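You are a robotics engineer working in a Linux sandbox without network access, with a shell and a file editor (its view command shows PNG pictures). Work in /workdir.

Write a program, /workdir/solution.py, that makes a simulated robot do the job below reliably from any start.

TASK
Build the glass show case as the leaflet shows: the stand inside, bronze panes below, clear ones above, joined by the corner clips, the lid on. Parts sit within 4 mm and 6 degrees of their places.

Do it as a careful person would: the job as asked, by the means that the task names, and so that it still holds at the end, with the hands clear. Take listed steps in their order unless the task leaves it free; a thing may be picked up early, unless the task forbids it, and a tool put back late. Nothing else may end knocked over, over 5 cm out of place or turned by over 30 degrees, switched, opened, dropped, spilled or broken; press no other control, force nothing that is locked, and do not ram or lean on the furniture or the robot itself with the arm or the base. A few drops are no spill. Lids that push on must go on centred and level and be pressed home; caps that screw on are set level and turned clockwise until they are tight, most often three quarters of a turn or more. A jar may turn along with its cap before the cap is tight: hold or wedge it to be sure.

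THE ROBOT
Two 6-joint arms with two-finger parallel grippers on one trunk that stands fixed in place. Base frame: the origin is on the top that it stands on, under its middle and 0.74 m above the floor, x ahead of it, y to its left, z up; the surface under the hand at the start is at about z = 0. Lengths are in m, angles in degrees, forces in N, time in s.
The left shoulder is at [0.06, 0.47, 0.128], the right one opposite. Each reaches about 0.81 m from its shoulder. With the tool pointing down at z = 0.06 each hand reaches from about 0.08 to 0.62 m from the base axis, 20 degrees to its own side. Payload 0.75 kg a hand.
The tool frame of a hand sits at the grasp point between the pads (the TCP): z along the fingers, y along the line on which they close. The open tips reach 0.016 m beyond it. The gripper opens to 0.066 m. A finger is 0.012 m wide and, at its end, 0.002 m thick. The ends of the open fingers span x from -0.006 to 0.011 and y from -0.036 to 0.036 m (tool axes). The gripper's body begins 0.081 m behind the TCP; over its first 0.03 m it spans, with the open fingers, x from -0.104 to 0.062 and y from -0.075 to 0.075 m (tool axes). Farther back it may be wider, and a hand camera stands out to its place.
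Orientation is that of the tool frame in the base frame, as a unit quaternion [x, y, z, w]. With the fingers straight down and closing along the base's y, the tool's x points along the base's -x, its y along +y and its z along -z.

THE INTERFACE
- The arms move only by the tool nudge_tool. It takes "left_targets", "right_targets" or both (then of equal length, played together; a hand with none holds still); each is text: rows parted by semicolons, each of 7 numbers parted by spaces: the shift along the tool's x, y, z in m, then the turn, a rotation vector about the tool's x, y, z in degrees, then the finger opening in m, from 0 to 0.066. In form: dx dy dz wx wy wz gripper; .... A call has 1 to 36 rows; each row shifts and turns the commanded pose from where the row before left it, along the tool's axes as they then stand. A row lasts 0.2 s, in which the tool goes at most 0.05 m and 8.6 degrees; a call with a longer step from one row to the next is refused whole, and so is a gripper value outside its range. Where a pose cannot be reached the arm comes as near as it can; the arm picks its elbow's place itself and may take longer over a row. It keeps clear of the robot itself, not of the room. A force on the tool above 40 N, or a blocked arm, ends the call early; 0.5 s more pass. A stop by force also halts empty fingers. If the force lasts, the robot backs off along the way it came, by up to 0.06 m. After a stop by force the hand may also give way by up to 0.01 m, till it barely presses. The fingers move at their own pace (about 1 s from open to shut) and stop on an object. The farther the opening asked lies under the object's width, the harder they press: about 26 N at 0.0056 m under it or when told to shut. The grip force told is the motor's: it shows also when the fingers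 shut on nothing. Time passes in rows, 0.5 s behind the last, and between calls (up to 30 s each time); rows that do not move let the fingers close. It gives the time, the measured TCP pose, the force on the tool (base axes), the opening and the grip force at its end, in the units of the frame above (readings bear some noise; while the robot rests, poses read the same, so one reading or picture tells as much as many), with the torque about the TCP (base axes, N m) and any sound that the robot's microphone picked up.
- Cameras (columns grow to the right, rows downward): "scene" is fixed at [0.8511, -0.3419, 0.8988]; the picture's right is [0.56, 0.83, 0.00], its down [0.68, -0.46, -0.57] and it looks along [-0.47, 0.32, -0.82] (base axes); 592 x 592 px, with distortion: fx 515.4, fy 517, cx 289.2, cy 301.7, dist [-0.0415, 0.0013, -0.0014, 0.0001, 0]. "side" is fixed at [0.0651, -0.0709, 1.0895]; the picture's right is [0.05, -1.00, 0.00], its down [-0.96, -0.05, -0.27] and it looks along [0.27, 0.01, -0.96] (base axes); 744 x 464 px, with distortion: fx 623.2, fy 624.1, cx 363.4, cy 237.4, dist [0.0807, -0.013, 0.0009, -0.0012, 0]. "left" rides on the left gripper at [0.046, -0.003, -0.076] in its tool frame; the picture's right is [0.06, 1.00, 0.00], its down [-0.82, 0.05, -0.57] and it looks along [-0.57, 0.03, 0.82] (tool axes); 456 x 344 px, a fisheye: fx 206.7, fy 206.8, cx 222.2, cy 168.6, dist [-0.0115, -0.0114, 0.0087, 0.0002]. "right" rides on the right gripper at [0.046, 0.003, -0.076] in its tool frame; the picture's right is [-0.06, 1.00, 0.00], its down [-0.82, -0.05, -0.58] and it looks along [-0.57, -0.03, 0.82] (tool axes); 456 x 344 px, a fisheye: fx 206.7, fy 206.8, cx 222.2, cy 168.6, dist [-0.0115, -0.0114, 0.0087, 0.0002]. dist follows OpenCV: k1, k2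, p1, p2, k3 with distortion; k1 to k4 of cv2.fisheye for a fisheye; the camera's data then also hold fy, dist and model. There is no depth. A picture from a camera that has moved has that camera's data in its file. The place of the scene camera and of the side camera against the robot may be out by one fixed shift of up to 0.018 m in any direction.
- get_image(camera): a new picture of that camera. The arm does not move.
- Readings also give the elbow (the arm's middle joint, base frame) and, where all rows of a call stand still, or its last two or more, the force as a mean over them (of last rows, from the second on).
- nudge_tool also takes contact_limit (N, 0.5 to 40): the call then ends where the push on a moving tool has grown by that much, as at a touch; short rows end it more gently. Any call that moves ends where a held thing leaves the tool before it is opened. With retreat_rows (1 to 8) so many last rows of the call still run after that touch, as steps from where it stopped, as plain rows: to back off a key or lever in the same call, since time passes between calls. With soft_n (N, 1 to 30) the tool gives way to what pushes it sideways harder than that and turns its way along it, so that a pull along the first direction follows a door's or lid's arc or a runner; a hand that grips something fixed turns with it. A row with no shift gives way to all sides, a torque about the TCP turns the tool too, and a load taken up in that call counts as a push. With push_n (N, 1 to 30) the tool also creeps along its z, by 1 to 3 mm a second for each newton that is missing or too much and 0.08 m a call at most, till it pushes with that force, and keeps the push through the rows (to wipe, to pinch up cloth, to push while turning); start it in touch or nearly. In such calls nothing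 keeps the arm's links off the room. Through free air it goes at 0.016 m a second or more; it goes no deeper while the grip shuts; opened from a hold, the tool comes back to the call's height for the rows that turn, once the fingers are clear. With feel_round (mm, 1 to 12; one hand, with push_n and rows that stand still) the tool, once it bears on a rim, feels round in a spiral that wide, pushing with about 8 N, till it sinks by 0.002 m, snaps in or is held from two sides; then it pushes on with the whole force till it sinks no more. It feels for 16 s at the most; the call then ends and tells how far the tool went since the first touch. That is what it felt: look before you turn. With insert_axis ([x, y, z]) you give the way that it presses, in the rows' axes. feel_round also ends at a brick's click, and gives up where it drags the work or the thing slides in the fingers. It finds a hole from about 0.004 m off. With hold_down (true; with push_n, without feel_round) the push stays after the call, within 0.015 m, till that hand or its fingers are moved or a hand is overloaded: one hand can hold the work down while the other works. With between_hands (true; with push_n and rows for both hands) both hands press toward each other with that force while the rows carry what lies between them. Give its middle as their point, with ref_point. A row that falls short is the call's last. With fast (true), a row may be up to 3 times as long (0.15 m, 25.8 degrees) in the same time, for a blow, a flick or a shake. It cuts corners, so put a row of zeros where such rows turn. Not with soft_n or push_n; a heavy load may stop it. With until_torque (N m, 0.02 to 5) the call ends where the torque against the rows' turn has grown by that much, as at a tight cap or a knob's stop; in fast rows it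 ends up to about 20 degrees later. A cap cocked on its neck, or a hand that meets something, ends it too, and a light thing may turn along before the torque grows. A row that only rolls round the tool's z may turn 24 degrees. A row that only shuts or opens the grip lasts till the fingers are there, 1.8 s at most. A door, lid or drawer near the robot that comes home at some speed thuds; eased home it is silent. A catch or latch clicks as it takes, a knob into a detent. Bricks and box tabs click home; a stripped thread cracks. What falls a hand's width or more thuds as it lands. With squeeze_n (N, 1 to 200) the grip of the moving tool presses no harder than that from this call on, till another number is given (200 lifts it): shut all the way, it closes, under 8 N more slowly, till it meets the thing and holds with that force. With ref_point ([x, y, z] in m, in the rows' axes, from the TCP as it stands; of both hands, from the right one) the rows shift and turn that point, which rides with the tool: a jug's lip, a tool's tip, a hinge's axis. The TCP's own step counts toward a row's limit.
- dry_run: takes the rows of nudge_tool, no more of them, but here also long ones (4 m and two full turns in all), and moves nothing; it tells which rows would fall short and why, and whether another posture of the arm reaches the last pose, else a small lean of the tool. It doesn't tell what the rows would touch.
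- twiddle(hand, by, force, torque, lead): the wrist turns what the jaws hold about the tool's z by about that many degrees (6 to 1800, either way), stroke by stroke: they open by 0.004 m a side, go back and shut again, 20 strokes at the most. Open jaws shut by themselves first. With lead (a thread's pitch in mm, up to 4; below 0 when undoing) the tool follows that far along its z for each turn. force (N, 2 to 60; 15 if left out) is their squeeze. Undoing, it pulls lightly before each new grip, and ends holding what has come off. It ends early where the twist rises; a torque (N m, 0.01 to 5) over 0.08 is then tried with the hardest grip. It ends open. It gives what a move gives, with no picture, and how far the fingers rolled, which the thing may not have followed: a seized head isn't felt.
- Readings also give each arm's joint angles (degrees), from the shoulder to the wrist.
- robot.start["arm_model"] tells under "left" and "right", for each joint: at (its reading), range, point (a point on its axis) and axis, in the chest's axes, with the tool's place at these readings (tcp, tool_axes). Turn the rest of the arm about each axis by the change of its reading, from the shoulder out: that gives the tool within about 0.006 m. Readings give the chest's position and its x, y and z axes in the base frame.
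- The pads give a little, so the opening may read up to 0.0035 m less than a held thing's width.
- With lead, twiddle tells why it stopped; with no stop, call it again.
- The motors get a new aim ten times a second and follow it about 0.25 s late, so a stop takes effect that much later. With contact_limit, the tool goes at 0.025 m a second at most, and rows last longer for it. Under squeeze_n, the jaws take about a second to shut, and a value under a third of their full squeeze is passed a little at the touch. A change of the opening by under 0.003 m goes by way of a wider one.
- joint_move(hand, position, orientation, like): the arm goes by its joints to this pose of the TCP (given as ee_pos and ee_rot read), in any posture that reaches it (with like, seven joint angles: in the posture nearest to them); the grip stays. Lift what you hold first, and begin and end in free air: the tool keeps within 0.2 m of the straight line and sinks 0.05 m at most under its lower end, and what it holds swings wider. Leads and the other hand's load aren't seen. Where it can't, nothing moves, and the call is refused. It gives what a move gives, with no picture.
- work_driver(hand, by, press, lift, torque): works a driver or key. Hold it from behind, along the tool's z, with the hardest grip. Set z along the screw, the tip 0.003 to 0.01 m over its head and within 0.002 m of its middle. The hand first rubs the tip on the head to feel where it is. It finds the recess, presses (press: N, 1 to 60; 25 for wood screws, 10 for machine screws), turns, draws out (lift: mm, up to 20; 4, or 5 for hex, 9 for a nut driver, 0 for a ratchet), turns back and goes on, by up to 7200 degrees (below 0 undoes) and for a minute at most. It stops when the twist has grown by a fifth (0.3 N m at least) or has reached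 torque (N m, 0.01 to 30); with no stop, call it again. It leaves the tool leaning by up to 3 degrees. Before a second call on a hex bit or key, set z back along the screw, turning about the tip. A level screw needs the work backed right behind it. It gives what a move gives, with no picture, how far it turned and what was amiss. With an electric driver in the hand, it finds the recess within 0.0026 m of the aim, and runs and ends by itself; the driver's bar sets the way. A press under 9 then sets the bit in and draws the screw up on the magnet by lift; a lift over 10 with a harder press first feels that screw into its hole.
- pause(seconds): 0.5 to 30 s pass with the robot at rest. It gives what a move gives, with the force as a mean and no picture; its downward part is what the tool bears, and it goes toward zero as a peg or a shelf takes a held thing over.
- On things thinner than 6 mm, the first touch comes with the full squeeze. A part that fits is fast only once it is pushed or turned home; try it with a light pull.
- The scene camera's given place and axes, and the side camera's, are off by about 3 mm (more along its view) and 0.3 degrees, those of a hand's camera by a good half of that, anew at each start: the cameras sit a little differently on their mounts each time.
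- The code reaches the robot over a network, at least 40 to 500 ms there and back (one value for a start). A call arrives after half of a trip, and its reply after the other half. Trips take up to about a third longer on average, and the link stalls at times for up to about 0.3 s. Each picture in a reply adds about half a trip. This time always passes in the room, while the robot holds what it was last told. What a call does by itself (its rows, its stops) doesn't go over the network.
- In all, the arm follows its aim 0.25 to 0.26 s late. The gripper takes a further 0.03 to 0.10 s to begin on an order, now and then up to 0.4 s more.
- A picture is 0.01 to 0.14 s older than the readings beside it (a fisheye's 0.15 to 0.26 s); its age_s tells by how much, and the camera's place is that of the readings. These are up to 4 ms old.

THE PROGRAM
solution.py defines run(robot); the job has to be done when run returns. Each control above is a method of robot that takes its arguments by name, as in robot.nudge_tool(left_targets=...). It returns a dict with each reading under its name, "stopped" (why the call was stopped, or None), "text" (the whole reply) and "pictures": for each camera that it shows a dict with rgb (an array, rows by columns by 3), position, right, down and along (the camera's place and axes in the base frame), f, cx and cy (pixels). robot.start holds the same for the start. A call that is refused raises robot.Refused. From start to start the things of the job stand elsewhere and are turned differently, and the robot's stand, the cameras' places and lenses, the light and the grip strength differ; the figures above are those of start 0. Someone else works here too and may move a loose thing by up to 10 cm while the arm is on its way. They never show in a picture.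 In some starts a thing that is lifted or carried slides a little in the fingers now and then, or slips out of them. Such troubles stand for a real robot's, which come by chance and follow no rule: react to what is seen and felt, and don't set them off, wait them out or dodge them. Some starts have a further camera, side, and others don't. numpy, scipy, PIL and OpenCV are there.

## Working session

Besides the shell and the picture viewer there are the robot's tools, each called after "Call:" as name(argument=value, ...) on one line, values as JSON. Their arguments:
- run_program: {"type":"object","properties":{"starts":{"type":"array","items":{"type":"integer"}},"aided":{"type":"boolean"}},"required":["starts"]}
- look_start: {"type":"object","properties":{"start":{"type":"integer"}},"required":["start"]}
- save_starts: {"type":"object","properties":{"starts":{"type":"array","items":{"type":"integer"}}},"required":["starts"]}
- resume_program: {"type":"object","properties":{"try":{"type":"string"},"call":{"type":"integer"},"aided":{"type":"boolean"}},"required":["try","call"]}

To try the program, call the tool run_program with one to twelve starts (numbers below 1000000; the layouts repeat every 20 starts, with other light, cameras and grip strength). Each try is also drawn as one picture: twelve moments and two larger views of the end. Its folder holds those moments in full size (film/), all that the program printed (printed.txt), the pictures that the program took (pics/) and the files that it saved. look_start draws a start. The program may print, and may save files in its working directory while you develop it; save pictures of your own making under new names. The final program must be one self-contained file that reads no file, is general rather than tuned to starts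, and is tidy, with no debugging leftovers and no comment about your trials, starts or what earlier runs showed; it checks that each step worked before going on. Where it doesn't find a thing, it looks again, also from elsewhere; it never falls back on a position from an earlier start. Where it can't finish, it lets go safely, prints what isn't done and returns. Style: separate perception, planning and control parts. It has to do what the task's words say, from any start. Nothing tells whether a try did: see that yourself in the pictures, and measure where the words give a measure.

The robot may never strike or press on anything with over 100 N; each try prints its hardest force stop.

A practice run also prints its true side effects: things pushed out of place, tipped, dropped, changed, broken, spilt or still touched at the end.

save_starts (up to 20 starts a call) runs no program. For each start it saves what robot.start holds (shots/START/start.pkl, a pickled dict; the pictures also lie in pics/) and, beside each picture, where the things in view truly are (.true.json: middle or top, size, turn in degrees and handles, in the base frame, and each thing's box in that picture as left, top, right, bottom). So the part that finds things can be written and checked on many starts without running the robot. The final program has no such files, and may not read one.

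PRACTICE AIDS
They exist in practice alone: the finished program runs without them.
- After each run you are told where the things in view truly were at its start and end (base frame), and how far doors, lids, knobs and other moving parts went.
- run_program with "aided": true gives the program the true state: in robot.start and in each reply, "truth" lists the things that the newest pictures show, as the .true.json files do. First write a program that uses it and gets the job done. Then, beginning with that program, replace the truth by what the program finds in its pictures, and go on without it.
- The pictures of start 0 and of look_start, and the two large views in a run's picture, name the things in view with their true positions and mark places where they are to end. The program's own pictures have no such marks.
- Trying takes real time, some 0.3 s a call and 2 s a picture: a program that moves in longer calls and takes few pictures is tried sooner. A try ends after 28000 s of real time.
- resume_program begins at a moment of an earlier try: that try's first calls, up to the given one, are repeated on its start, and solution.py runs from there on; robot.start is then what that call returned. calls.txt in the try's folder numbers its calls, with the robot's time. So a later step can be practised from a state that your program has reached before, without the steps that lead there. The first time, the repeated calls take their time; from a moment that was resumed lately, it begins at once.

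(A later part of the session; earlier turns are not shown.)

```bash
cd /workdir; cat src/50* src/60*
```

```text
# ======================================================================================
# Perception: what is where
# ======================================================================================

class Trouble(Exception):
    """A step could not be done as planned."""


class Part:
    """One piece of the case. It is racked, lies about, is held, or is built in and then has a place."""

    def __init__(self, shape, pose, racked=False):
        self.shape, self.pose, self.racked = shape, pose, racked
        self.place = None

    def body(self):
        return self.shape.body.at(self.pose)

    def rest(self):
        """The index of the rest that is nearest to how it lies."""
        ups = np.array([[(rest @ twin)[2, :3] for twin in self.shape.twins] for rest in self.shape.rests])
        return (ups @ self.pose[2, :3]).max(1).argmax()


class World:
    def __init__(self, base):
        self.base = base
        self.parts = [Part(shape, pose, racked=True) for shape, pose in RACK_SLOTS]
        self.unexplored = [box((-300, 400), (-700, 700), (0, 75))]

    def obstacles(self, without=()):
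        parts = [part.body() for part in self.parts if part not in without]
        return union([BENCH.body, TRUNK.at(self.base)] + parts + self.unexplored)

    def hiders(self, without=()):
        parts = [part.shape.solid.at(part.pose) for part in self.parts if part.shape.opaque and part not in without]
        return union([BENCH.hiders, TRUNK.at(self.base)] + parts)

    def spare(self, shape):
        return [part for part in self.parts if part.shape is shape and part.place is None]

    def built(self):
        return [part for part in self.parts if part.place is not None]

    def open_places(self, shape):
        taken = [part.place[:3, 3] for part in self.built() if part.shape is shape]
        return [place for place in shape.places if all(np.abs(place[:3, 3] - other).max() > MM for other in taken)]

    def bearers(self, shape, place):
        """The built-in parts that a part goes into or onto at this place, each with the key that meets it."""
        return [(part, key) for key in apply(place, shape.keys) for part in self.built() if part.shape is not shape
                and shape.body.at(place).gaps(part.shape.body.at(part.place)).min() < 2 * MM
                and part.shape.body.at(part.place).hides(key, key[None] + MM * EZ, 3 * MM)[0]]

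    def seat_for(self, shape, place):
        """The place, moved along with the parts that bear it as they now stand."""
        rows, misses = [np.diag(1 / mm_deg(5, 5, 5, 0.3, 0.3, 1.5))], [np.zeros(6)]
        for part, key in self.bearers(shape, place):
            weights = part.shape.binds[:, None] * part.place[:3, :3].T / (0.5 * MM)
            rows.append(weights @ swing([key - place[:3, 3]])[0])
            misses.append(weights @ (apply(part.pose @ inverse(part.place), key) - key))
        return nudged(place, np.linalg.lstsq(np.concatenate(rows), np.concatenate(misses), rcond=None)[0])


def find_base(view):
    """The robot's base frame within the case frame, from where the tan board lies on the green table; or None."""
    cell, half = 0.004, 0.48
    x, y = np.meshgrid(np.arange(-0.45, 1.15, cell), np.arange(-0.85, 0.85, cell), indexing="ij")
    pixels = view.project(np.stack([x, y, np.full(x.shape, BOARD_TOP)], -1), view.read_pose)
    tints = view.tints(view.colours(pixels))
    tan = (tints[..., 0] - tints[..., 2] > 0.3) & (tints[..., 0] > tints[..., 1] + 0.04)
    green = tints[..., 1] > tints[..., 0] + 0.04
    evidence = ((tan * 1.0 - green) * view.inside(pixels)).astype(np.float32)
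    grid = np.stack(np.meshgrid(*[np.arange(-half, half, cell)] * 2, [0.0], indexing="ij"), -1)[:, :, 0]
    matches = []
    for yaw in np.arange(-44, 45, 2) * DEG:
        u, v, _ = np.moveaxis(grid @ rot(EZ, yaw), -1, 0)
        outside = np.maximum(np.abs(u - 0.03) - 0.165, np.abs(v) - 0.42)
        felt = np.maximum(np.abs(u), np.abs(v)) < 0.055
        template = ((outside < 0) * 1.0 - (outside >= 0) * (outside < 0.04) - 2.0 * felt).astype(np.float32)
        _, score, _, (column, row) = cv2.minMaxLoc(cv2.matchTemplate(evidence, template, cv2.TM_CCORR))
        matches.append((score / np.abs(template).sum(), x[row, 0] + half, y[0, column] + half, yaw))
    _, case_x, case_y, yaw = max(matches)
    base = inverse(shift(case_x, case_y, 0) @ turn(EZ, yaw))
    spread = np.r_[np.full(3, 12 * MM), 0.4 * DEG, 0.4 * DEG, 1.2 * DEG]
    fit = Fit(lambda x: [(view, motion(x * spread) @ base @ view.read_pose, BENCH, np.eye(4))], 6,
              lambda x: BENCH.hiders, (20, 6, 3), 3000)
    view.pose = motion(fit.x * spread) @ base @ view.read_pose
    step = fit.x * spread * (1, 1, 0, 0, 0, 1)
    return motion(step) @ base if fit.support()[0] > 0.3 else None


class Sight:
    """Takes pictures, works out where each was taken from, and measures parts in them."""

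    VIEW_NOISE = mm_deg(0.5, 0.5, 0.5, 0.1, 0.1, 0.1)
    SEAT_NOISE = mm_deg(0.2, 0.2, 0.2, 0.03, 0.03, 0.03)

    def __init__(self, robot, world, hands):
        self.robot, self.world, self.hands = robot, world, hands

    def look(self, hand):
        """A picture from a hand's camera. If the bench is recognised in it, that also calibrates the arm."""
        view = View(self.robot.get_image(camera=hand.side)["pictures"][hand.side])
        if hand.part is None and hand.width > 0.02:
            self.find_seat(hand, view)
        model, view.hand = hand.model, hand
        view.pose, view.spread, gain = model.expect(lambda x: model.camera(hand.joints, x), self.VIEW_NOISE)
        others = [other.outline() for other in self.hands if other is not hand]
        own = union([fingers(round(hand.width / MM)), RAIL]).at(inverse(model.seat()))
        view.blockers = union([own] + [body.at(inverse(view.pose)) for body in others])
        landmarks = [(BENCH, np.eye(4))] + [(part.shape, part.pose) for part in self.world.parts if part.racked]
        hiders = self.world.hiders()
        doubt = view.doubt(view.spread, 0.2)
        fit = Fit(lambda x: [(view, view.pose @ motion(view.spread @ x), *mark) for mark in landmarks], 6,
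                  lambda x: hiders, (int(min(2 * doubt, 50)), 9, 3) if doubt > 6 else (7, 3), 20000 if doubt > 6 else 600)
        support, count = fit.support()
        view.located = support > (0.45 if doubt > 6 else 0.35) and count > (100 if doubt > 6 else 15)
        if view.located:
            view.pose = view.pose @ motion(view.spread @ fit.x)
            view.spread = view.spread @ np.linalg.cholesky(fit.covariance)
            model.learn(gain, fit)
            hand.carry()
        return view

    def find_seat(self, hand, view):
        model, shape = hand.model, Fingers(hand.width)
        seat, spread, gain = model.expect(model.seat, self.SEAT_NOISE)
        fit = Fit(lambda x: [(view, seat @ motion(spread @ x), shape, np.eye(4))], 6, lambda x: None,
                  (14, 4) if np.abs(spread).max() > 1.2 * MM else (4,), 600)
        if fit.support()[0] > 0.6:
            model.learn(gain, fit)

    def measure(self, views, guesses, reach=9):
        """Fits parts to pictures. guesses: for each part a pose, and its spread along the part's own axes.

        Gives for each part its pose, the share of its edges that were found, and their number.
        """
        parts = list(guesses)
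        still = self.world.hiders(parts)
        riders = {view.hand.part: index for index, view in enumerate(views) if view.hand is not None}

        def poses(x):
            steps = x.reshape(-1, 6)
            cameras = [view.pose @ motion(view.spread @ step) for view, step in zip(views, steps)]
            found = [pose @ motion(spread @ step) for (pose, spread), step in zip(guesses.values(), steps[len(views):])]
            return cameras, [cameras[riders[part]] @ inverse(views[riders[part]].pose) @ pose if part in riders else pose
                             for part, pose in zip(parts, found)]

        def layout(x):
            cameras, found = poses(x)
            return [(view, camera, part.shape, pose)
                    for part, pose in zip(parts, found) for view, camera in zip(views, cameras)]

        def hiders(x):
            return union([still] + [part.shape.solid.at(pose) for part, pose in zip(parts, poses(x)[1]) if part.shape.opaque])

        fit = Fit(layout, 6 * (len(views) + len(parts)), hiders, (reach, 5, 3) if reach > 9 else (reach, 3), 300 * reach)
        return {part: Finding(pose, *fit.support(index * len(views) + np.arange(len(views))))
                for index, (part, pose) in enumerate(zip(parts, poses(fit.x)[1]))}


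Finding = collections.namedtuple("Finding", "pose support count")


def spread_about(pose, pivot, sigmas):
    """The spread of a part's pose, in its own axes, from independent shifts and turns along a pivot's axes."""
    relative = inverse(pose) @ pivot
    rotation = relative[:3, :3]
    return np.block([[rotation, np.cross(relative[:3, 3], rotation.T).T], [np.zeros((3, 3)), rotation]]) * sigmas


# ======================================================================================
# Planning: postures and routes
# ======================================================================================

JOINT_TRAVEL = np.array([0.45, 0.45, 0.35, 0.2, 0.25, 0.12])
EASY_LOW, EASY_HIGH = np.radians([-150, -95, 27, -160, 16, -166]), np.radians([150, 65, 165, 160, 119, 166])


def posture(hand, tool):
    """The joints for a tool pose, if they keep clear of the arm's limits and singularities; else None."""
    joints = hand.model.solve(tool)
    return joints if joints is not None and (joints > EASY_LOW).all() and (joints < EASY_HIGH).all() else None


def travel(one, other):
    return np.linalg.norm((one - other) * JOINT_TRAVEL, axis=-1)


class Room:
    """The free space for one hand, at one finger opening and with one load, among fixed obstacles."""

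    MARGIN = 16 * MM
    ALLOWANCE = np.array([0, 4, 0, 4, 4, 4, 4, 4, 6, 6]) * MM

    def __init__(self, hand, obstacles, width, load=None):
        self.hand, self.obstacles, self.width, self.load = hand, obstacles, width, load

    def gaps(self, joints):
        """The distances of the arm's and the load's pieces from the obstacles and from the arm itself."""
        links = self.hand.model.links(joints)
        limbs = union([TURRET.at(links[0])] + [limb.at(links[index]) for index, limb in LIMBS])
        gaps = [outline(links, self.width).gaps(self.obstacles) - self.ALLOWANCE[:, None], FRONT.at(links[6]).gaps(limbs)]
        if self.load is not None:
            gaps.append(self.load.at(links[6]).gaps(union([self.obstacles, limbs])))
        return np.concatenate([gap.ravel() for gap in gaps])

    def clearance(self, joints):
        return self.gaps(joints).min()

    def route(self, start, goal):
        """Joint waypoints from start to goal, by way of a lazily checked road map; None if there is no way."""
        ends = np.minimum(self.gaps(start), self.gaps(goal))
        needed = np.minimum(self.MARGIN, ends - 0.25 * np.abs(ends) - 0.5 * MM)
        downs = np.array([self.hand.arm.tool(joints)[2, :3] for joints in (start, goal)])
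        sway = np.arccos(np.clip(downs[0] @ downs[1], -1, 1)) + 50 * DEG

        def free(joints):
            down = self.hand.arm.tool(joints)[2, :3]
            steady = self.load is None or np.arccos(np.clip(downs @ down, -1, 1)).sum() < sway
            return steady and (self.gaps(joints) > needed).all()

        def passable(one, other):
            count = int(travel(one, other) / 0.012) + 2
            shares = sorted(range(1, count), key=lambda k: -(k & -k))
            return all(free(one + (other - one) * share / count) for share in shares)

        if passable(start, goal):
            return [goal]
        nodes = np.array([start, goal] + [joints for joints in self.waypoints(start, goal) if free(joints)])
        lengths = travel(nodes[:, None], nodes) + 0.05
        checked = np.zeros(lengths.shape, bool)
        while True:
            before = dijkstra(lengths, indices=1, return_predecessors=True)[1]
            if before[0] < 0:
                return None
            path = [0]
            while path[-1] != 1:
                path.append(before[path[-1]])
            for one, other in zip(path, path[1:]):
                if not checked[one, other] and not passable(nodes[one], nodes[other]):
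                    lengths[one, other] = lengths[other, one] = 0
                    break
                checked[one, other] = checked[other, one] = True
            else:
                return list(nodes[path[1:]])

    def waypoints(self, start, goal):
        """Postures above and nearer to the shoulder than those on the direct way."""
        model = self.hand.model
        shoulder = apply(model.base(), self.hand.arm.shoulder)
        for share in (0, 1, 0.5, 0.25, 0.75):
            tool = model.tool(start + share * (goal - start))
            inward = unit((shoulder - tool[:3, 3]) * (1, 1, 0))
            for rise, pull in itertools.product((0, 0.04, 0.09, 0.15, 0.23), (0, 0.06, 0.14, 0.24)):
                joints = posture(self.hand, shift(*(rise * EZ + pull * inward)) @ tool)
                if joints is not None and rise + pull > 0:
                    yield joints


def tool_looking(eye, target, roll):
    """The tool pose whose camera lies at eye and sees the target just beyond the fingertips."""
    along = unit(target - eye)
    side = unit(np.cross(along, EZ + 0.01 * EX))
    rotation = np.c_[np.cross(side, along), side, along] @ rot(EZ, roll) @ rot(EY, 17 * DEG)
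    return frame(rotation, eye) @ shift(-0.0465, 0, 0.0764)


def vantages(hand, target, distances, elevations, turns=16, rolls=(0, 90, 180, 270)):
    """Postures from which the hand's camera looks at the target."""
    for distance, elevation, k, roll in itertools.product(distances, elevations, range(turns), rolls):
        eye = target + distance * rot(EZ, 2 * np.pi * k / turns) @ rot(EY, -elevation * DEG) @ EX
        joints = posture(hand, tool_looking(eye, target, roll * DEG))
        if joints is not None:
            yield joints
```

```bash
cd /workdir; cat src/65* src/70*
```

```text
def awkwardness(joints):
    """How near a posture is to a stretched elbow and to the wrist's limits, where the arm is least exact."""
    elbow, twist, pitch, roll = np.degrees(joints[2:])
    excess = [(60 - elbow) / 20, (pitch - 103) / 15, (35 - pitch) / 15, (abs(roll) - 145) / 20, (abs(twist) - 120) / 30]
    return (np.maximum(excess, 0) ** 2).sum()


def vantage(hand, obstacles, hiders, points, known, distances=(0.16, 0.2, 0.25, 0.31), elevations=(12, 25, 38, 52, 68)):
    """Postures from which the points are measured best, the best first.

    known: for each point, the information on its position that other cameras give.
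    """
    ranked = []
    for joints in vantages(hand, points.mean(0), distances, elevations):
        eye = hand.model.camera(joints)[:3, 3]
        variance = np.trace(np.linalg.inv(known + sight_information(eye, points, hiders)), axis1=1, axis2=2)
        ranked.append((np.log(variance).mean() + 0.4 * travel(joints, hand.joints) + 0.05 * awkwardness(joints), joints))
    room = Room(hand, obstacles, hand.width)
    return (joints for _, joints in sorted(ranked, key=lambda item: item[0]) if room.clearance(joints) > room.MARGIN)


def sight_information(eye, points, hiders):
    """For each point, how well a camera at eye fixes its position."""
    sight = points - eye
    weights = ~hiders.hides(eye, points - 3 * MM * unit(sight)) / (0.002 ** 2 * (sight ** 2).sum(1))
    across = np.eye(3) - np.einsum("ni,nj->nij", unit(sight), unit(sight))
    return weights[:, None, None] * across + np.eye(3) / (4 * MM) ** 2


Transfer = collections.namedtuple("Transfer", "cost hand part grip goal final")


def headroom(part_top, tool, width):
    """How far the hand must rise for its fingertips to clear a height."""
    return part_top + 14 * MM - apply(tool, fingers(round(width / MM)).points)[:, 2].min()


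def ground(body):
    """The height of what lies under a body: the board or the table; None if it is on the board's edge."""
    points = body.points[:, :2]
    low, high = BENCH.RIM.min(0)[:2], BENCH.RIM.max(0)[:2]
    if (points > low + 8 * MM).all() and (points < high - 8 * MM).all():
        return BOARD_TOP
    return 0.0 if ((points.max(0) < low - 12 * MM) | (points.min(0) > high + 12 * MM)).any() else None


class Planner:
    """Chooses the hand, the grip and the goal for moving one part."""

    def __init__(self, world, hands, part):
        self.world, self.hands, self.part, self.shape = world, hands, part, part.shape
        self.obstacles = world.obstacles([part])
        self.known = {}

    def strain(self, hand, grip, pose, carried=0.0):
        """The cost of reaching down to a part in this pose, and of holding it this much higher; inf if it cannot be."""
        tool, opening = pose @ grip.tool, min(WIDE_OPEN, grip.width + self.shape.play)
        key = (hand.side, grip.width, carried, (tool.round(4) + 0).tobytes())
            self.known[key] = np.inf
            low = posture(hand, tool) if tool[2, 2] < -0.3 and abs(tool[2, 1]) < 0.2 else None
            if low is not None:
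                rise = max(carried, headroom(apply(pose, self.shape.body.points)[:, 2].max(), tool, opening))
                high = posture(hand, raised(tool, rise))
                room = Room(hand, self.obstacles, opening)
                clearance = -1 if high is None else min(room.clearance(low), room.clearance(high))
                if clearance > 2 * MM:
                    lean = np.arccos(min(1, -tool[2, 2]))
                    self.known[key] = awkwardness(low) + (4 * MM / clearance) ** 2 + 0.7 * lean ** 2 + 0.2 * awkwardness(high)

    def holds(self, pose):
        """The ways in which a part in this pose can be taken."""
        ways = [(self.strain(hand, grip, pose), hand, grip) for hand in self.hands for grip in self.shape.grips]
        return sorted((way for way in ways if way[0] < np.inf), key=lambda way: way[0])

    def best(self, holds, goals, final):
        best = Transfer(np.inf, None, self.part, None, None, final)
        for cost, hand, grip in holds:
            if cost < best.cost:
                for goal in goals:
                    total = 0.6 * cost + self.strain(hand, grip, goal, self.shape.depth + 26 * MM if final else 0.0)
                    if total < best.cost:
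                        best = Transfer(total, hand, self.part, grip, goal, final)
        return best

    def direct(self, places, pose=None):
        """The best way straight to one of the places."""
        holds = self.holds(self.part.pose if pose is None else pose)
        return self.best(holds, [place @ twin for place in places for twin in self.shape.twins], True)

    def free_spots(self):
        """Where the part could be set down for a new grip, the roomiest first."""
        radius = np.linalg.norm(self.shape.body.at(self.shape.rests[-1]).points[:, :2], axis=1).max() / MM
        others = union([BENCH.racks, BENCH.plinth, BENCH.leaflet, BENCH.walls, TRUNK.at(self.world.base)]
                       + [part.body() for part in self.world.parts if part is not self.part])
        shoulders = np.array([apply(hand.model.base(), hand.arm.shoulder)[:2] for hand in self.hands])
        spots = []
        for x, y in corners(np.arange(-0.1, 0.33, 0.02), np.arange(-0.56, 0.57, 0.02)):
            reach = np.linalg.norm(shoulders - (x, y), axis=1).min()
            way = np.linalg.norm(self.part.pose[:2, 3] - (x, y))
            if 0.22 < reach < 0.42 and way < 0.45:
                column = cylinder(radius, 0, 60, 8).at(shift(x, y, 0))
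                height, room = ground(column), column.gaps(others).min()
                if height is not None and room > 20 * MM:
                    spots.append((abs(reach - 0.3) + 0.1 * way - 2 * min(room, 0.07), x, y, height))
        chosen = []
        for _, *spot in sorted(spots):
            if all(np.linalg.norm(np.subtract(spot, other)) > 0.07 for other in chosen):
                chosen.append(spot)
        return chosen[:4]

    def regrip(self, places):
        """A way to set the part down so that it can then be built in, or at least lies more nearly right."""
        holds, now = self.holds(self.part.pose), self.part.rest()
        best = Transfer(np.inf, None, self.part, None, None, False)
        for spot in self.free_spots():
            for index, rest in enumerate(self.shape.rests[:now + 1]):
                for yaw in np.arange(0, 360, 30) * DEG:
                    pose = shift(*spot) @ turn(EZ, yaw) @ rest
                    twins = [pose @ twin for twin in self.shape.twins if abs((pose @ twin)[2, 1] * pose[2, 1]) < 9]
                    first = self.best(holds[:40], twins, False)
                    if first.cost < best.cost:
                        after = min(self.direct(places, pose).cost, 8 + 4 * index if index < now else np.inf)
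                        if first.cost + after < best.cost:
                            best = first._replace(cost=first.cost + after)
            if best.cost < 5:
                break
        return best


def choose(world, hands, shape):
    """The next transfer of a part of this shape."""
    planners, places = [Planner(world, hands, part) for part in world.spare(shape)], world.open_places(shape)
    ways = [[planner.direct([place]) for place in places] for planner in planners]
    costs = np.minimum([[way.cost for way in row] for row in ways], 20)
    pairs = list(zip(*linear_sum_assignment(costs)))
    row, column = min(pairs, key=lambda pair: (costs[pair] > 10, pair[1] if isinstance(shape, Pane) else costs[pair]))
    if costs[row, column] < 10 or not shape.rests:
        return ways[row][column]
    return min(ways[row][column], planners[row].regrip([places[column]]), key=lambda way: way.cost)


# ======================================================================================
# Control
# ======================================================================================

class Hand:
    """One arm with its gripper: sends it along joint paths, making up for sag and friction."""

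    FRICTION = np.radians([0.13, 0.95, 0.45, 0.18, 0.2, 0.2])
    SAG = np.radians([0, 0.16, 0.13, 0.5, 0.2, 0.5])
    FINE_STEP = np.radians([1.0, 0.25, 0.35, 1.5, 1.0, 2.0])

    def __init__(self, robot, side, base, hands):
        self.robot, self.side, self.hands = robot, side, hands
        self.arm = Arm(side, robot.start)
        self.model = Calibration(self.arm, base)
        self.part = self.hold = None
        self.read(robot.start)
        self.aim, self.opening = self.joints, WIDE_OPEN
        self.heading, self.bias = np.zeros(6), np.zeros(6)

    def read(self, reply):
        self.joints, self.width = self.arm.read(reply), reply[self.side + "_width"]
        self.carry()

    def carry(self):
        if self.part is not None:
            self.part.pose = self.tool() @ self.hold

    def tool(self):
        return self.model.tool(self.joints)

    def outline(self, joints=None):
        links = self.model.links(self.joints if joints is None else joints)
        return union([outline(links, self.width), TURRET.at(links[0])])

    def sag(self, joints):
        return self.SAG * self.arm.weight(joints) + self.bias

    def take_reply(self, reply):
        for hand in self.hands:
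            hand.read(reply)

    def synchronise(self):
        """Sets the commanded pose, which the rows build on, to a known one where the hand stands."""
        aim = self.joints - self.sag(self.joints)
        pose = self.arm.tool(aim)
        like = np.insert(np.degrees(aim * self.arm.signs), 2, 0)
        self.take_reply(self.robot.joint_move(hand=self.side, position=pose[:3, 3].tolist(), like=like.tolist(),
                                              orientation=Rotation.from_matrix(pose[:3, :3]).as_quat().tolist()))
        self.aim, self.heading = aim, np.zeros(6)

    def send(self, aims):
        """Plays one row for each aim."""
        for first in range(0, len(aims), 36):
            poses = [self.arm.tool(aim) for aim in [self.aim] + aims[first:first + 36]]
            steps = [motion_of(inverse(one) @ other) / np.repeat([1, DEG], 3) for one, other in zip(poses, poses[1:])]
            rows = "; ".join(" ".join(f"{value:.7f}" for value in [*step, self.opening]) for step in steps)
            reply = self.robot.nudge_tool(**{self.side + "_targets": rows})
            self.aim = aims[first:first + 36][-1]
            self.take_reply(reply)
            if reply["stopped"] or "out of reach" in reply["text"]:
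                self.synchronise()
                raise Trouble(f"the {self.side} arm: {reply['stopped'] or 'out of reach'}")

    def steer(self, step):
        """Notes which way each joint will bear on its friction after a step."""
        self.heading = np.clip(self.heading + step / (0.06 * DEG), -1, 1)

    def play(self, path, free, rest=1):
        """Goes through postures, one for each row; in free air it learns how far the joints fall short."""
        aims, start = [], self.joints
        for before, joints in zip([start] + path, path):
            self.steer(joints - before)
            aims.append(joints - self.sag(joints) + self.heading * self.FRICTION)
        self.send(aims + aims[-1:] * rest)
        if free:
            self.bias = self.bias + 0.4 * np.clip(self.joints - path[-1], -DEG, DEG)

    def follow(self, waypoints):
        """Goes through joint waypoints in free air, easing in and out at each."""
        path = [self.joints]
        for waypoint in waypoints:
            path += self.leg(path[-1], waypoint)
        self.play(path[1:], True)

    def leg(self, start, end):
        """Rows between two postures that keep well within what a row may move."""
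        count = 1
        while True:
            shares = np.linspace(0, 1, count + 1)
            shares = shares - 0.6 * np.sin(2 * np.pi * shares) / (2 * np.pi) * min(1, 6 / count)
            path = [start + share * (end - start) for share in shares]
            poses = [self.arm.tool(joints) for joints in path]
            steps = np.array([offset(one, other) for one, other in zip(poses, poses[1:])])
            excess = (np.linalg.norm(steps.reshape(-1, 2, 3), axis=2) / (0.032, 6.2 * DEG)).max()
            if excess <= 1:
                return path[1:]
            count = max(count + 1, int(count * excess))

    def glide(self, tools, pace=4 * MM, free=False, rest=1):
        """Goes in straight lines through tool poses."""
        path = []
        for before, tool in zip([self.tool()] + tools, tools):
            step = offset(before, tool)
            count = int(max(np.linalg.norm(step[:3]), 0.15 * np.linalg.norm(step[3:])) / pace) + 1
            path += [self.model.solve(nudged(before, step * share / count)) for share in range(1, count + 1)]
        if any(joints is None for joints in path):
            raise Trouble(f"the {self.side} arm cannot reach that far")
        self.play(path, free, rest)

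    def misses(self, tool, points):
        return apply(tool, points) - apply(self.tool(), points)

    def settle(self, tool, points, tolerance):
        """Brings points of the tool frame over their goals, mainly with the joints that have little friction."""
        for _ in range(3):
            misses = self.misses(tool, points)
            if np.abs(misses / (1, 1, 3.5)).max() < tolerance:
                return
            jacobian = np.kron(np.eye(2), self.model.base()[:3, :3]) @ self.arm.jacobian(self.joints)
            weights = 1 / (np.array([0.25, 0.25, 0.8]) * MM * np.sqrt(len(points)))
            rows = weights[:, None] * swing(points @ tool[:3, :3].T) @ jacobian
            rows = np.r_[rows.reshape(-1, 6), jacobian[3:] / (0.6 * DEG), np.diag(1 / self.FINE_STEP)]
            wanted = np.r_[(misses * weights).ravel(), offset(self.tool(), tool)[3:] / (0.6 * DEG), np.zeros(6)]
            step, before = np.linalg.lstsq(rows, wanted, rcond=None)[0], self.heading
            self.steer(step)
            aim = self.aim + step + (self.heading - before) * self.FRICTION
            jolt = -1.2 * DEG * np.copysign(np.eye(6)[5], self.heading)
            self.send([aim + jolt, aim, aim])
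            self.bias += 0.4 * (self.joints - self.aim + self.heading * self.FRICTION - self.sag(self.joints))

    def set_opening(self, opening, rows=1):
        self.opening = float(np.clip(opening, 0, WIDE_OPEN))
        self.send([self.aim] * rows)
```

```bash
cd /workdir; cat src/80*; cat dev/lib.py dev/hooks.py dev/logger.py dev/mk.sh dev/truthparts.py dev/x3.py
```

```text
# ======================================================================================
# The job
# ======================================================================================

class Builder:
    IN_HAND = mm_deg(2, 0.6, 2, 1.5, 3, 1)
    LYING = mm_deg(3, 3, 0.5, 0.5, 0.5, 5)

    def __init__(self, robot):
        base = find_base(View(robot.start["pictures"]["scene"]))
        self.world, self.hands = World(base), []
        self.hands += [Hand(robot, side, base, self.hands) for side in SIDES]
        self.sight = Sight(robot, self.world, self.hands)

    def other(self, hand):
        return self.hands[1 - self.hands.index(hand)]

    def obstacles(self, hand):
        return union([self.world.obstacles([hand.part]), self.other(hand).outline()])

    def room(self, hand):
        load = None if hand.part is None else hand.part.shape.body.at(hand.hold)
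        return Room(hand, self.obstacles(hand), max(hand.width, hand.opening), load)

    def go(self, hand, choices):
        """Takes the arm to the first of some postures to which there is a way."""
        room = self.room(hand)
        for joints in itertools.islice((joints for joints in choices if joints is not None), 6):
            route = room.route(hand.joints, joints)
            if route is not None:
                return hand.follow(route)
        raise Trouble(f"no free way for the {hand.side} arm")

    def park(self, hand):
        side = 1 if hand.side == "left" else -1
        parked = np.radians([-5 * side, -35, 125, 0, 80, 0])
        if travel(hand.joints, parked) > 0.02:
            self.go(hand, [parked])

    def view_from_above(self, hand, target, distances=(0.25, 0.3), elevations=(55, 70, 85)):
        room = self.room(hand)
        choices = sorted(vantages(hand, target, distances, elevations, 12),
                         key=lambda joints: travel(joints, hand.joints) + 0.1 * awkwardness(joints))
        self.go(hand, (joints for joints in choices if room.clearance(joints) > 25 * MM))
        return self.sight.look(hand)

    def explore(self):
        for hand in self.hands:
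            hand.synchronise()
            self.sight.look(hand)
        views = []
        for hand, side, spots in zip(self.hands, (1, -1), ([(0.02, 0.12), (0.2, 0.3), (0.02, 0.4)], [(0.02, -0.1), (0.05, -0.36)])):
            self.park(self.other(hand))
            for x, y in spots:
                views.append(self.view_from_above(hand, np.array([x, y, 0.03])))
        self.world.parts += find_parts(self, views)
        self.world.unexplored = []

    def fetch(self, transfer):
        hand, part, grip = transfer.hand, transfer.part, transfer.grip
        self.park(self.other(hand))
        hand.opening = min(WIDE_OPEN, grip.width + part.shape.play)
        rise = headroom(part.body().points[:, 2].max(), part.pose @ grip.tool, hand.opening)
        self.go(hand, [posture(hand, raised(part.pose @ grip.tool, rise))])
        view = self.sight.look(hand)
        pivot = frame(None, part.body().points.mean(0))
        spread = np.diag(part.shape.slack) if part.racked else spread_about(part.pose, pivot, self.LYING)
        found = self.sight.measure([view], {part: (part.pose, spread)}, 14)[part]
        if found.support < 0.25:
            raise Trouble(f"the {part.shape.name} is not where it was")
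        part.pose = found.pose
        tool = part.pose @ grip.tool
        hand.glide([raised(tool, rise - 5 * MM)], 10 * MM, True, 0)
        hand.settle(raised(tool, rise - 5 * MM), PAD[None], 1.2 * MM)
        hand.glide([tool], 7 * MM, True, 0)
        hand.settle(tool, PAD[None], 1.2 * MM)
        hand.set_opening(0, 2)
        if not -4.5 * MM < hand.width - grip.width < 2 * MM or hand.width < MM:
            raise Trouble(f"the fingers missed the {part.shape.name}")
        pad = grip.tool @ shift(*PAD)
        slip = motion_of(inverse(pad) @ inverse(part.pose) @ hand.tool() @ shift(*PAD)) * (1, 0, 1, 0, 1, 0)
        hand.part, hand.hold, part.racked = part, inverse(pad @ motion(slip) @ shift(*-PAD)), False
        hand.glide([raised(hand.tool(), 32 * MM)], 7 * MM, True, 0)

    def watch(self, hand, pose):
        """Brings the other hand's camera to where it best sees the held part come to a pose."""
        watcher, part = self.other(hand), hand.part
        low, joints = apply(pose, part.shape.keys), hand.model.solve(pose @ inverse(hand.hold))
        points = np.r_[low, low + part.shape.depth * EZ, part.body().points[::max(1, len(part.body().points) // 8)]]
        hiders = union([self.world.hiders([part]), hand.outline(), hand.outline(joints)])
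        own = union([self.world.hiders([part]), fingers(round(hand.width / MM)).at(hand.tool())])
        known = sight_information(hand.model.camera(hand.joints)[:3, 3], points, own)
        obstacles = union([self.obstacles(watcher), hand.outline(joints)])
        watcher.opening = WIDE_OPEN
        self.go(watcher, vantage(watcher, obstacles, hiders, points, known))

    def survey(self, hand, place):
        """Measures the held part and its bearers with both hands' cameras; gives the pose in which it will sit."""
        part = hand.part
        views = [self.sight.look(each) for each in (hand, self.other(hand))]
        pose = views[0].pose @ inverse(hand.model.seat()) @ hand.hold
        guesses = {part: (pose, spread_about(pose, hand.tool() @ shift(*PAD), self.IN_HAND))}
        guesses.update({bearer: (bearer.place, np.diag(bearer.shape.slack)) for bearer, _ in self.world.bearers(part.shape, place)})
        findings = self.sight.measure(views, guesses, 16)
        for each, found in findings.items():
            each.pose = found.pose
        hand.hold = inverse(hand.tool()) @ part.pose
        return self.world.seat_for(part.shape, place)

    def insert(self, hand, place):
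        part, shape = hand.part, hand.part.shape
        hover = shape.entry(0)[0]
        self.go(hand, [posture(hand, raised(place @ hover @ inverse(hand.hold), 20 * MM))])
        hand.glide([raised(place @ hover @ inverse(hand.hold), 3 * MM)], 6 * MM, True)
        self.watch(hand, place)
        seat = self.survey(hand, place)
        for attempt in range(5):
            hover, stages = shape.entry(attempt)
            for _ in range(3):
                tool, keys = seat @ hover @ inverse(hand.hold), apply(hand.hold, shape.keys)
                error = np.abs(hand.misses(tool, keys) / (1, 1, 3)).max()
                if error > 2 * MM:
                    hand.glide([tool], free=True, rest=0)
                hand.settle(tool, keys, 0.5 * MM)
                if error < 3 * MM:
                    break
                seat = self.survey(hand, place)
            for stage in stages:
                hand.glide([seat @ pose @ inverse(hand.hold) for pose in stage], 2.5 * MM)
                seat = self.survey(hand, place)
                height = apply(inverse(seat) @ part.pose, shape.keys)[:, 2].max()
                if height > (2 * MM if stage is stages[-1] else shape.depth - 2.5 * MM):
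                    break
            else:
                part.place = place
                return
            hand.glide([raised(hand.tool(), shape.depth + 6 * MM - apply(inverse(seat) @ part.pose, shape.keys)[:, 2].min())])
            seat = self.survey(hand, place)
        raise Trouble(f"the {shape.name} would not go in")

    def set_down(self, hand, pose):
        self.go(hand, [posture(hand, raised(pose @ inverse(hand.hold), 30 * MM))])
        self.watch(hand, pose)
        self.survey(hand, pose)
        hand.glide([raised(pose @ inverse(hand.hold), height * MM) for height in (6, -1.5)], 5 * MM)

    def let_go(self, hand):
        part, hand.part = hand.part, None
        hand.set_opening(hand.width + 2 * MM + part.shape.play, 1)
        rise = headroom(part.body().points[:, 2].max(), hand.tool(), hand.opening)
        hand.glide([raised(hand.tool(), rise)], 7 * MM, True)
        view = self.sight.look(self.other(hand))
        if part.place is not None:
            part.pose = self.sight.measure([view], {part: (part.pose, np.diag(2 * part.shape.slack))})[part].pose

    def add(self, shape):
        transfer = choose(self.world, self.hands, shape)
        if transfer.hand is None:
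            raise Trouble(f"no way to move the {shape.name}")
        self.fetch(transfer)
        (self.insert if transfer.final else self.set_down)(transfer.hand, transfer.goal)
        self.let_go(transfer.hand)

    def build(self):
        for shape in BUILD_ORDER:
            while self.world.open_places(shape):
                self.add(shape)
        for hand in self.hands:
            self.park(hand)


def run(robot):
    builder = Builder(robot)
    builder.explore()
    builder.build()
import os; os.environ["OMP_NUM_THREADS"]="1"; os.environ["OPENBLAS_NUM_THREADS"]="1"
import glob,pickle,time,sys
for f in sorted(glob.glob('/workdir/src/*.py')): exec(compile(open(f).read(),f,'exec'))
exec(open('/workdir/dev/hooks.py').read())
def save(name,imgs,cols=2):
    h=max(i.shape[0] for i in imgs);w=max(i.shape[1] for i in imgs);rows=(len(imgs)+cols-1)//cols
    W=np.zeros((rows*h,cols*w,3),np.uint8)
    for k,i in enumerate(imgs): W[k//cols*h:k//cols*h+i.shape[0],k%cols*w:k%cols*w+i.shape[1]]=i
    cv2.imwrite(name,W[...,::-1])
def show(view,fit=None,scale=2,gamma=.7,crop=None,pts=None):
    img=cv2.resize((255*(view.rgb/255)**gamma).astype(np.uint8),None,fx=scale,fy=scale,interpolation=cv2.INTER_CUBIC)
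    def dot(u,col):
        u=(u+.5)*scale-.5
        if np.abs(u).max()<5000: cv2.circle(img,(int(u[0]*16),int(u[1]*16)),14 if scale>1.5 else 9,col,-1,cv2.LINE_AA,4)
    if fit is not None:
        k=0
        for p in fit.probes:
            n=len(p.points)
            if p.view is view:
                mv=(fit.offsets-fit.misses)[k:k+n,0]; hit=(fit.strengths*np.exp(-.5*(fit.misses/.9)**2))[k:k+n].max(1,initial=0)
                for u,h in zip(p.pixels+mv[:,None]*p.normals,hit): dot(u,(0,80,255) if h>.4 else (255,0,0))
            k+=n
    if pts is not None:
        for u in view.project(pts): dot(u,(255,0,255))
    if crop is not None:
        x0,y0,x1,y1=[int(c*scale) for c in crop]; img=img[max(y0,0):y1,max(x0,0):x1]
    return img
def tool_of(r,h): return frame(Rotation.from_quat(r[h+'_ee_rot']).as_matrix(),r[h+'_ee_pos'])

def load(run):
    if not isinstance(run,str): run=sorted(glob.glob('/workdir/runs/%03d_*'%run))[0]
    L=pickle.load(open(run+'/log.pkl','rb'))
    for n,k,r,t in L:
        for p in (r.get('pictures') or {}).values(): p['rgb']=cv2.imdecode(p['rgb'],-1)
    return L
def rectify(v,T,us,vs,step,grid,gamma=.5):
    a,b=np.meshgrid(np.arange(*us,step),np.arange(*vs,step));u=v.project(apply(T,np.stack([a,b,a*0],-1)*MM))
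    im=(255*(v.colours(u,v.rgb)/255)**gamma*v.inside(u,0)[...,None]).astype(np.uint8)
    for g in range(-2000,2000,grid):
        if us[0]<=g<us[1]: c=int((g-us[0])/step);im[::4,c]=(255,0,0);cv2.putText(im,str(g),(c+1,10),0,.35,(255,0,0))
        if vs[0]<=g<vs[1]: c=int((g-vs[0])/step);im[c,::4]=(255,0,0);cv2.putText(im,str(g),(0,c-1),0,.35,(255,0,0))
    return im

import json
def rundir(run): return sorted(glob.glob('/workdir/runs/%03d_*'%run))[0] if not isinstance(run,str) else run
def snaps(run): return pickle.load(open(rundir(run)+'/snaps.pkl','rb'))
class Replay:
    def __init__(s,L,i=0): s.L,s.i,s.start=L,i,L[0][2]
    def get_image(s,camera):
        s.i+=1;assert s.L[s.i][0]=='get_image',s.L[s.i][0];return s.L[s.i][2]
def refill(v,L):
    w=View(L[v.index][2]['pictures'][L[v.index][1]['camera']]);v.rgb,v.smooth=w.rgb,w.smooth;return v
FITS=[]
wrap(Fit,'__init__',None,lambda s,*a:(FITS.append(s),FITS.__delitem__(slice(0,-20))))
def start_of(n): return pickle.load(open(f'/workdir/shots/{n}/start.pkl','rb'))
def truth_of(n): return [t for f in glob.glob(f'/workdir/shots/{n}/pics/*.true.json') for t in json.load(open(f))['things']]
import pickle, io, time, traceback, sys, base64, zlib
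np.set_printoptions(precision=2, suppress=True, linewidth=200)
U6 = mm_deg(1, 1, 1, 1, 1, 1)
class _P(pickle.Pickler):
    def persistent_id(s, o):
        if isinstance(o, type) and globals().get(o.__name__) is o: return ('g', o.__name__)
        if isinstance(o, Shape): return ('g', [k for k in ('STAND', 'BRONZE', 'CLIP', 'CLEAR', 'LID') if globals()[k] is o][0])
        if o is globals().get('ROBOT', 0): return ('g', 'ROBOT')
        if isinstance(o, np.ndarray) and o.ndim == 3 and o.size > 100000: return ('none',)
class _U(pickle.Unpickler):
    def persistent_load(s, p): return globals()[p[1]] if p[0] == 'g' else None
def freeze(o):
    f = io.BytesIO(); _P(f, 4).dump(o); return zlib.compress(f.getvalue(), 1)
def thaw(b): return _U(io.BytesIO(zlib.decompress(b))).load()
def wrap(cls, name, before=None, after=None):
    old = getattr(cls, name)
    def new(s, *a, **k):
        if before: before(s, *a)
        r = old(s, *a, **k)
        if after: after(s, r, *a)
        return r
    setattr(cls, name, new)
def _pack(r):
    r = dict(r)
    if r.get('pictures'):
        r['pictures'] = {c: dict(p, rgb=cv2.imencode('.png', np.asarray(p['rgb']))[1]) for c, p in r['pictures'].items()}
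    return r
class Logged:
    def __init__(s, robot):
        s._r = robot; s.start = robot.start; s.Refused = robot.Refused; s.log = [('start', {}, _pack(robot.start), 0)]; s.truth = robot.start.get('truth') or []
        s.snaps = []; s.lines = []; s.t0 = time.time()
    def __getattr__(s, name):
        def call(**kw):
            t = time.time(); r = getattr(s._r, name)(**kw); s.log.append((name, kw, _pack(r), time.time() - t))
            if r.get('truth'): s.truth = r['truth']
            return r
        return call
    def save(s):
        pickle.dump(s.log, open('log.pkl', 'wb')); pickle.dump(s.snaps, open('snaps.pkl', 'wb')); open('trace.txt', 'w').write('\n'.join(s.lines) + '\n')
def say(*a, loud=False):
    line = '%d ' % (len(ROBOT.log) - 1) + ' '.join(str(x) for x in a); ROBOT.lines.append(line)
    if loud: print(line)
def snap(tag, *o): ROBOT.snaps.append((tag, len(ROBOT.log) - 1, freeze(o)))
def r1(v): return ' '.join('%.1f' % x for x in np.ravel(v))
def _looked(s, v, hand):
    v.index = len(ROBOT.log) - 1
    if not v.located: say('  unlocated', hand.side)
def _measured(s, r, views, guesses, *a):
    for p, f in r.items():
        ref = guesses[p][0]
        say('   meas', p.shape.name, 'sup %.2f n %d' % (f.support, f.count), 'd', r1(motion_of(inverse(ref) @ f.pose) / U6))
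def _surveyed(s, seat, hand, place):
    p = hand.part
    say('  survey keys', ' | '.join(r1(k) for k in (apply(inverse(seat) @ p.pose, p.shape.keys) - p.shape.keys) / MM), 'rot', r1(motion_of(inverse(seat) @ p.pose)[3:] / DEG), 'seat', r1(offset(place, seat) / U6), 'w %.1f' % (hand.width / MM))
def _fetch(s, t):
    tool = t.part.pose @ t.grip.tool
    say('FETCH', t.part.shape.name, t.hand.side, 'from', r1(t.part.pose[:3, 3] / MM), 'rest', t.part.rest() if t.part.shape.rests else '-', 'to', r1(t.goal[:3, 3] / MM), 'final' if t.final else 'regrip', 'cost %.1f' % t.cost, 'lean %.0f' % np.degrees(np.arccos(-tool[2, 2].clip(-1, 1))), 't %.0f' % (time.time() - ROBOT.t0))
wrap(Sight, 'look', lambda s, *a: snap('look', s, *a), _looked)
wrap(Sight, 'measure', lambda s, *a: snap('measure', s, *a), _measured)
wrap(Builder, 'survey', None, _surveyed)
wrap(Builder, 'fetch', _fetch)
for _n in ('add', 'insert', 'let_go'): wrap(Builder, _n, (lambda n: lambda s, *a: (snap(n, s, *a), say(n) if n != 'add' else 0))(_n))
wrap(Hand, 'settle', None, lambda s, r, tool, pts, tol: say('   settled', r1(s.misses(tool, pts).mean(0) / MM)))
wrap(Hand, 'play', None, lambda s, r, path, free, *a: ROBOT.snaps.append(('play', len(ROBOT.log) - 1, (s.side, path[0], path[-1], s.joints, s.aim, s.heading, s.bias, free, s.part and s.part.shape.name))))
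_ti = Trouble.__init__
def _tinit(s, *a):
    _ti(s, *a)
    if 'ROBOT' in globals(): say('TROUBLE', *a, loud=True)
Trouble.__init__ = _tinit
_run = run
def run(robot):
    global ROBOT
    ROBOT = r = Logged(robot); t = time.time()
    try: _run(r)
    except Exception: traceback.print_exc(file=sys.stdout, limit=-4)
    finally:
        r.save(); print('calls', len(r.log) - 1, 'real %.0f in calls %.0f' % (time.time() - t, sum(l[3] for l in r.log)))
#!/bin/bash
# usage: mk.sh extra1.py extra2.py ...
cd /workdir; cat src/*.py dev/hooks.py "$@" dev/logger.py > solution.py; python3 -c "
import ast;ast.parse(open('solution.py').read())"
def parts_from(things, base):
    out = {}
    for t in things:
        c = np.array(t['centre']);c[:2] = apply(base, c)[:2];yaw = t['yaw'] * DEG
        if t['name'] == 'corner clip': p = Part(CLIP, shift(*c) @ turn(EZ, yaw + np.pi) @ shift(-.009, -.009, 0))
        elif t['name'] == 'display stand': p = Part(STAND, shift(*c) @ shift(0, 0, -.034))
        elif t['name'] == 'case lid': p = Part(LID, shift(*c) @ turn(EZ, yaw) @ shift(0, 0, -.0215))
        else: continue
        out[tuple(c.round(2))] = p
    return list(out.values())
def find_parts(builder, views):
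    things = [t for l in ROBOT.log for t in (l[2].get('truth') or [])]
    pl = [t for t in things if t['name'] == 'case plinth'][0]['centre']
    return parts_from(things, shift(-pl[0], -pl[1], 0))
def probe(robot,B):
    h=B.hands[0];B.park(h);q0=h.aim
    for roll in (0,45,90,135,170):
        o=[]
        for pitch in (85,95,105,112,119):
            q=q0.copy();q[1]=-10*DEG;q[2]=80*DEG;q[4]=pitch*DEG;q[5]=roll*DEG
            ps=[h.arm.tool(q0+(q-q0)*s) for s in np.linspace(0,1,9)]
            rows='; '.join(' '.join('%.6f'%v for v in [*(motion_of(inverse(a)@b)/np.repeat([1,DEG],3)),.066]) for a,b in zip(ps,ps[1:]))
            say('dry',roll,pitch,'gap %.0f'%(Room(h,BENCH.table,.066).gaps(q)[10:].min()/MM),robot.dry_run(left_targets=rows)['text'][:230].replace('\n',' '))
def run(robot):
    B=Builder(robot);B.explore();probe(robot,B)
    for shape in (STAND,BRONZE,BRONZE): B.add(shape)
```

```bash
cd /workdir; cat dev/meas.py dev/plan.py dev/servo.py; ls runs/009_start3 runs/009_start3/film; ls shots | head -50; ls pics | head -50
```

```text
# usage: meas.py run [idx ...]  : redo measure calls; compare with truth; draw those listed
exec(open('dev/lib.py').read())
run=int(sys.argv[1]);want=[int(a) for a in sys.argv[2:] if a.isdigit()];L=load(run);ims=[]
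TR={'stand':'display stand','clip':'corner clip','lid':'case lid'}
CEN={'stand':(0,0,.034),'clip':(.009,.009,0),'lid':(0,0,.0215)}
pl=[t for l in L for t in (l[2].get('truth') or []) if t['name']=='case plinth']
for tag,i,b in snaps(run):
    if tag!='measure' or (want and i not in want): continue
    ROBOT=Replay(L,i);S,views,guesses,*rest=thaw(b)
    for v in views: refill(v,L)
    r=S.measure(views,guesses,*rest);o=[]
    for p,f in r.items():
        c=apply(f.pose,CEN.get(p.shape.name,(0,0,.0545)));s='%s %.2f/%d'%(p.shape.name,f.support,f.count)
        T=[t for v in views for t in (L[v.index][2].get('truth') or []) if t['name']==TR.get(p.shape.name,p.shape.name)]
        if T:
            t=min(T,key=lambda t:np.linalg.norm(np.array(t['centre'])-(*pl[0]['centre'][:2],0)-c))
            s+=' err %s tilt %.1f/%d'%(((c-t['centre']+(*pl[0]['centre'][:2],0))/MM).round(1),np.degrees(np.arccos(abs(f.pose[2,2]))),t['tilt'])
        o.append(s)
    print(i,' | '.join(o))
    if want:
        for v in views:
            if 'z' in sys.argv:
                u=v.project(list(r.values())[0].pose[None,:3,3])[0];u=np.clip(u,(75,57),(381,287));ims.append(show(v,FITS[-1],6,crop=(u[0]-75,u[1]-57,u[0]+75,u[1]+57)))
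            else: ims.append(show(v,FITS[-1],2))
if ims: save('v/a.png',ims,2)
exec(open('dev/lib.py').read());exec(open('dev/truthparts.py').read())
class R: pass
for n in map(int,sys.argv[1:]):
    r=R();r.start=start_of(n);B=Builder(r);T=truth_of(n);pl=[t for t in T if t['name']=='case plinth'][0]['centre']
    base=shift(-pl[0],-pl[1],0);B.world.base=base
    for h in B.hands: h.model.rough_base=base
    B.world.parts+=parts_from(T,base);B.world.unexplored=[]
    for shape in BUILD_ORDER:
        while B.world.open_places(shape):
            t0=time.time();t=choose(B.world,B.hands,shape)
            if t.hand is None: print('NONE',shape.name);break
            tool=t.goal@t.grip.tool;a=t.hand.model.solve(t.part.pose@t.grip.tool);b=t.hand.model.solve(tool)
            print(n,shape.name,t.hand.side,(t.part.pose[:2,3]/MM).round(),'->',(t.goal[:2,3]/MM).round(),t.final,'cost %.1f'%t.cost,'z',tool[:3,2],'xz %.1f'%tool[2,0],(a/DEG).round()[2:],(b/DEG).round()[2:],len(B.world.bearers(shape,t.goal)),'%.1fs'%(time.time()-t0))
            t.part.pose=t.goal;t.part.racked=False
            if t.final: t.part.place=t.goal
exec(open('dev/lib.py').read())
def trace(run,side):
    """per nudge call: commanded joints (from integrating rows) and read joints"""
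    L=load(run);arm=Arm(side,L[0][2]);pose=None;out=[]
    for i,(n,k,r,t) in enumerate(L):
        if n=='joint_move' and k['hand']==side: pose=frame(Rotation.from_quat(k['orientation']).as_matrix(),k['position'])
        if n=='nudge_tool' and side+'_targets' in k:
            rows=np.array([[float(x) for x in s.split()] for s in k[side+'_targets'].split(';')]);aims=[]
            for row in rows: pose=pose@motion(row[:6]*np.repeat([1,DEG],3));aims.append(arm.solve(pose))
            out.append((i,aims,arm.read(r),r))
    return arm,out
if __name__=='__main__':
    arm,T=trace(int(sys.argv[1]),sys.argv[2]);lo,hi=map(int,sys.argv[3:5]);pa=pq=None
    for i,aims,q,r in T:
        if lo<=i<=hi and pa is not None: print(i,len(aims),'dA',(aims[-1]-pa)/DEG,'dq',(q-pq)/DEG,'lag',(aims[-1]-q+Hand.SAG*arm.weight(q))/DEG)
        pa,pq=aims[-1],q
    print(q/DEG)
runs/009_start3:
calls.txt
film
film.png
log.pkl
pics
printed.txt
snaps.pkl
solution.py
trace.txt

runs/009_start3/film:
00_0s.png
01_15s.png
02_44s.png
03_60s.png
04_85s.png
05_98s.png
06_116s.png
07_132s.png
08_163s.png
09_184s.png
10_218s.png
11_233s.png
0
1
10
11
12
13
14
15
16
17
18
19
2
3
4
5
6
7
8
9
```

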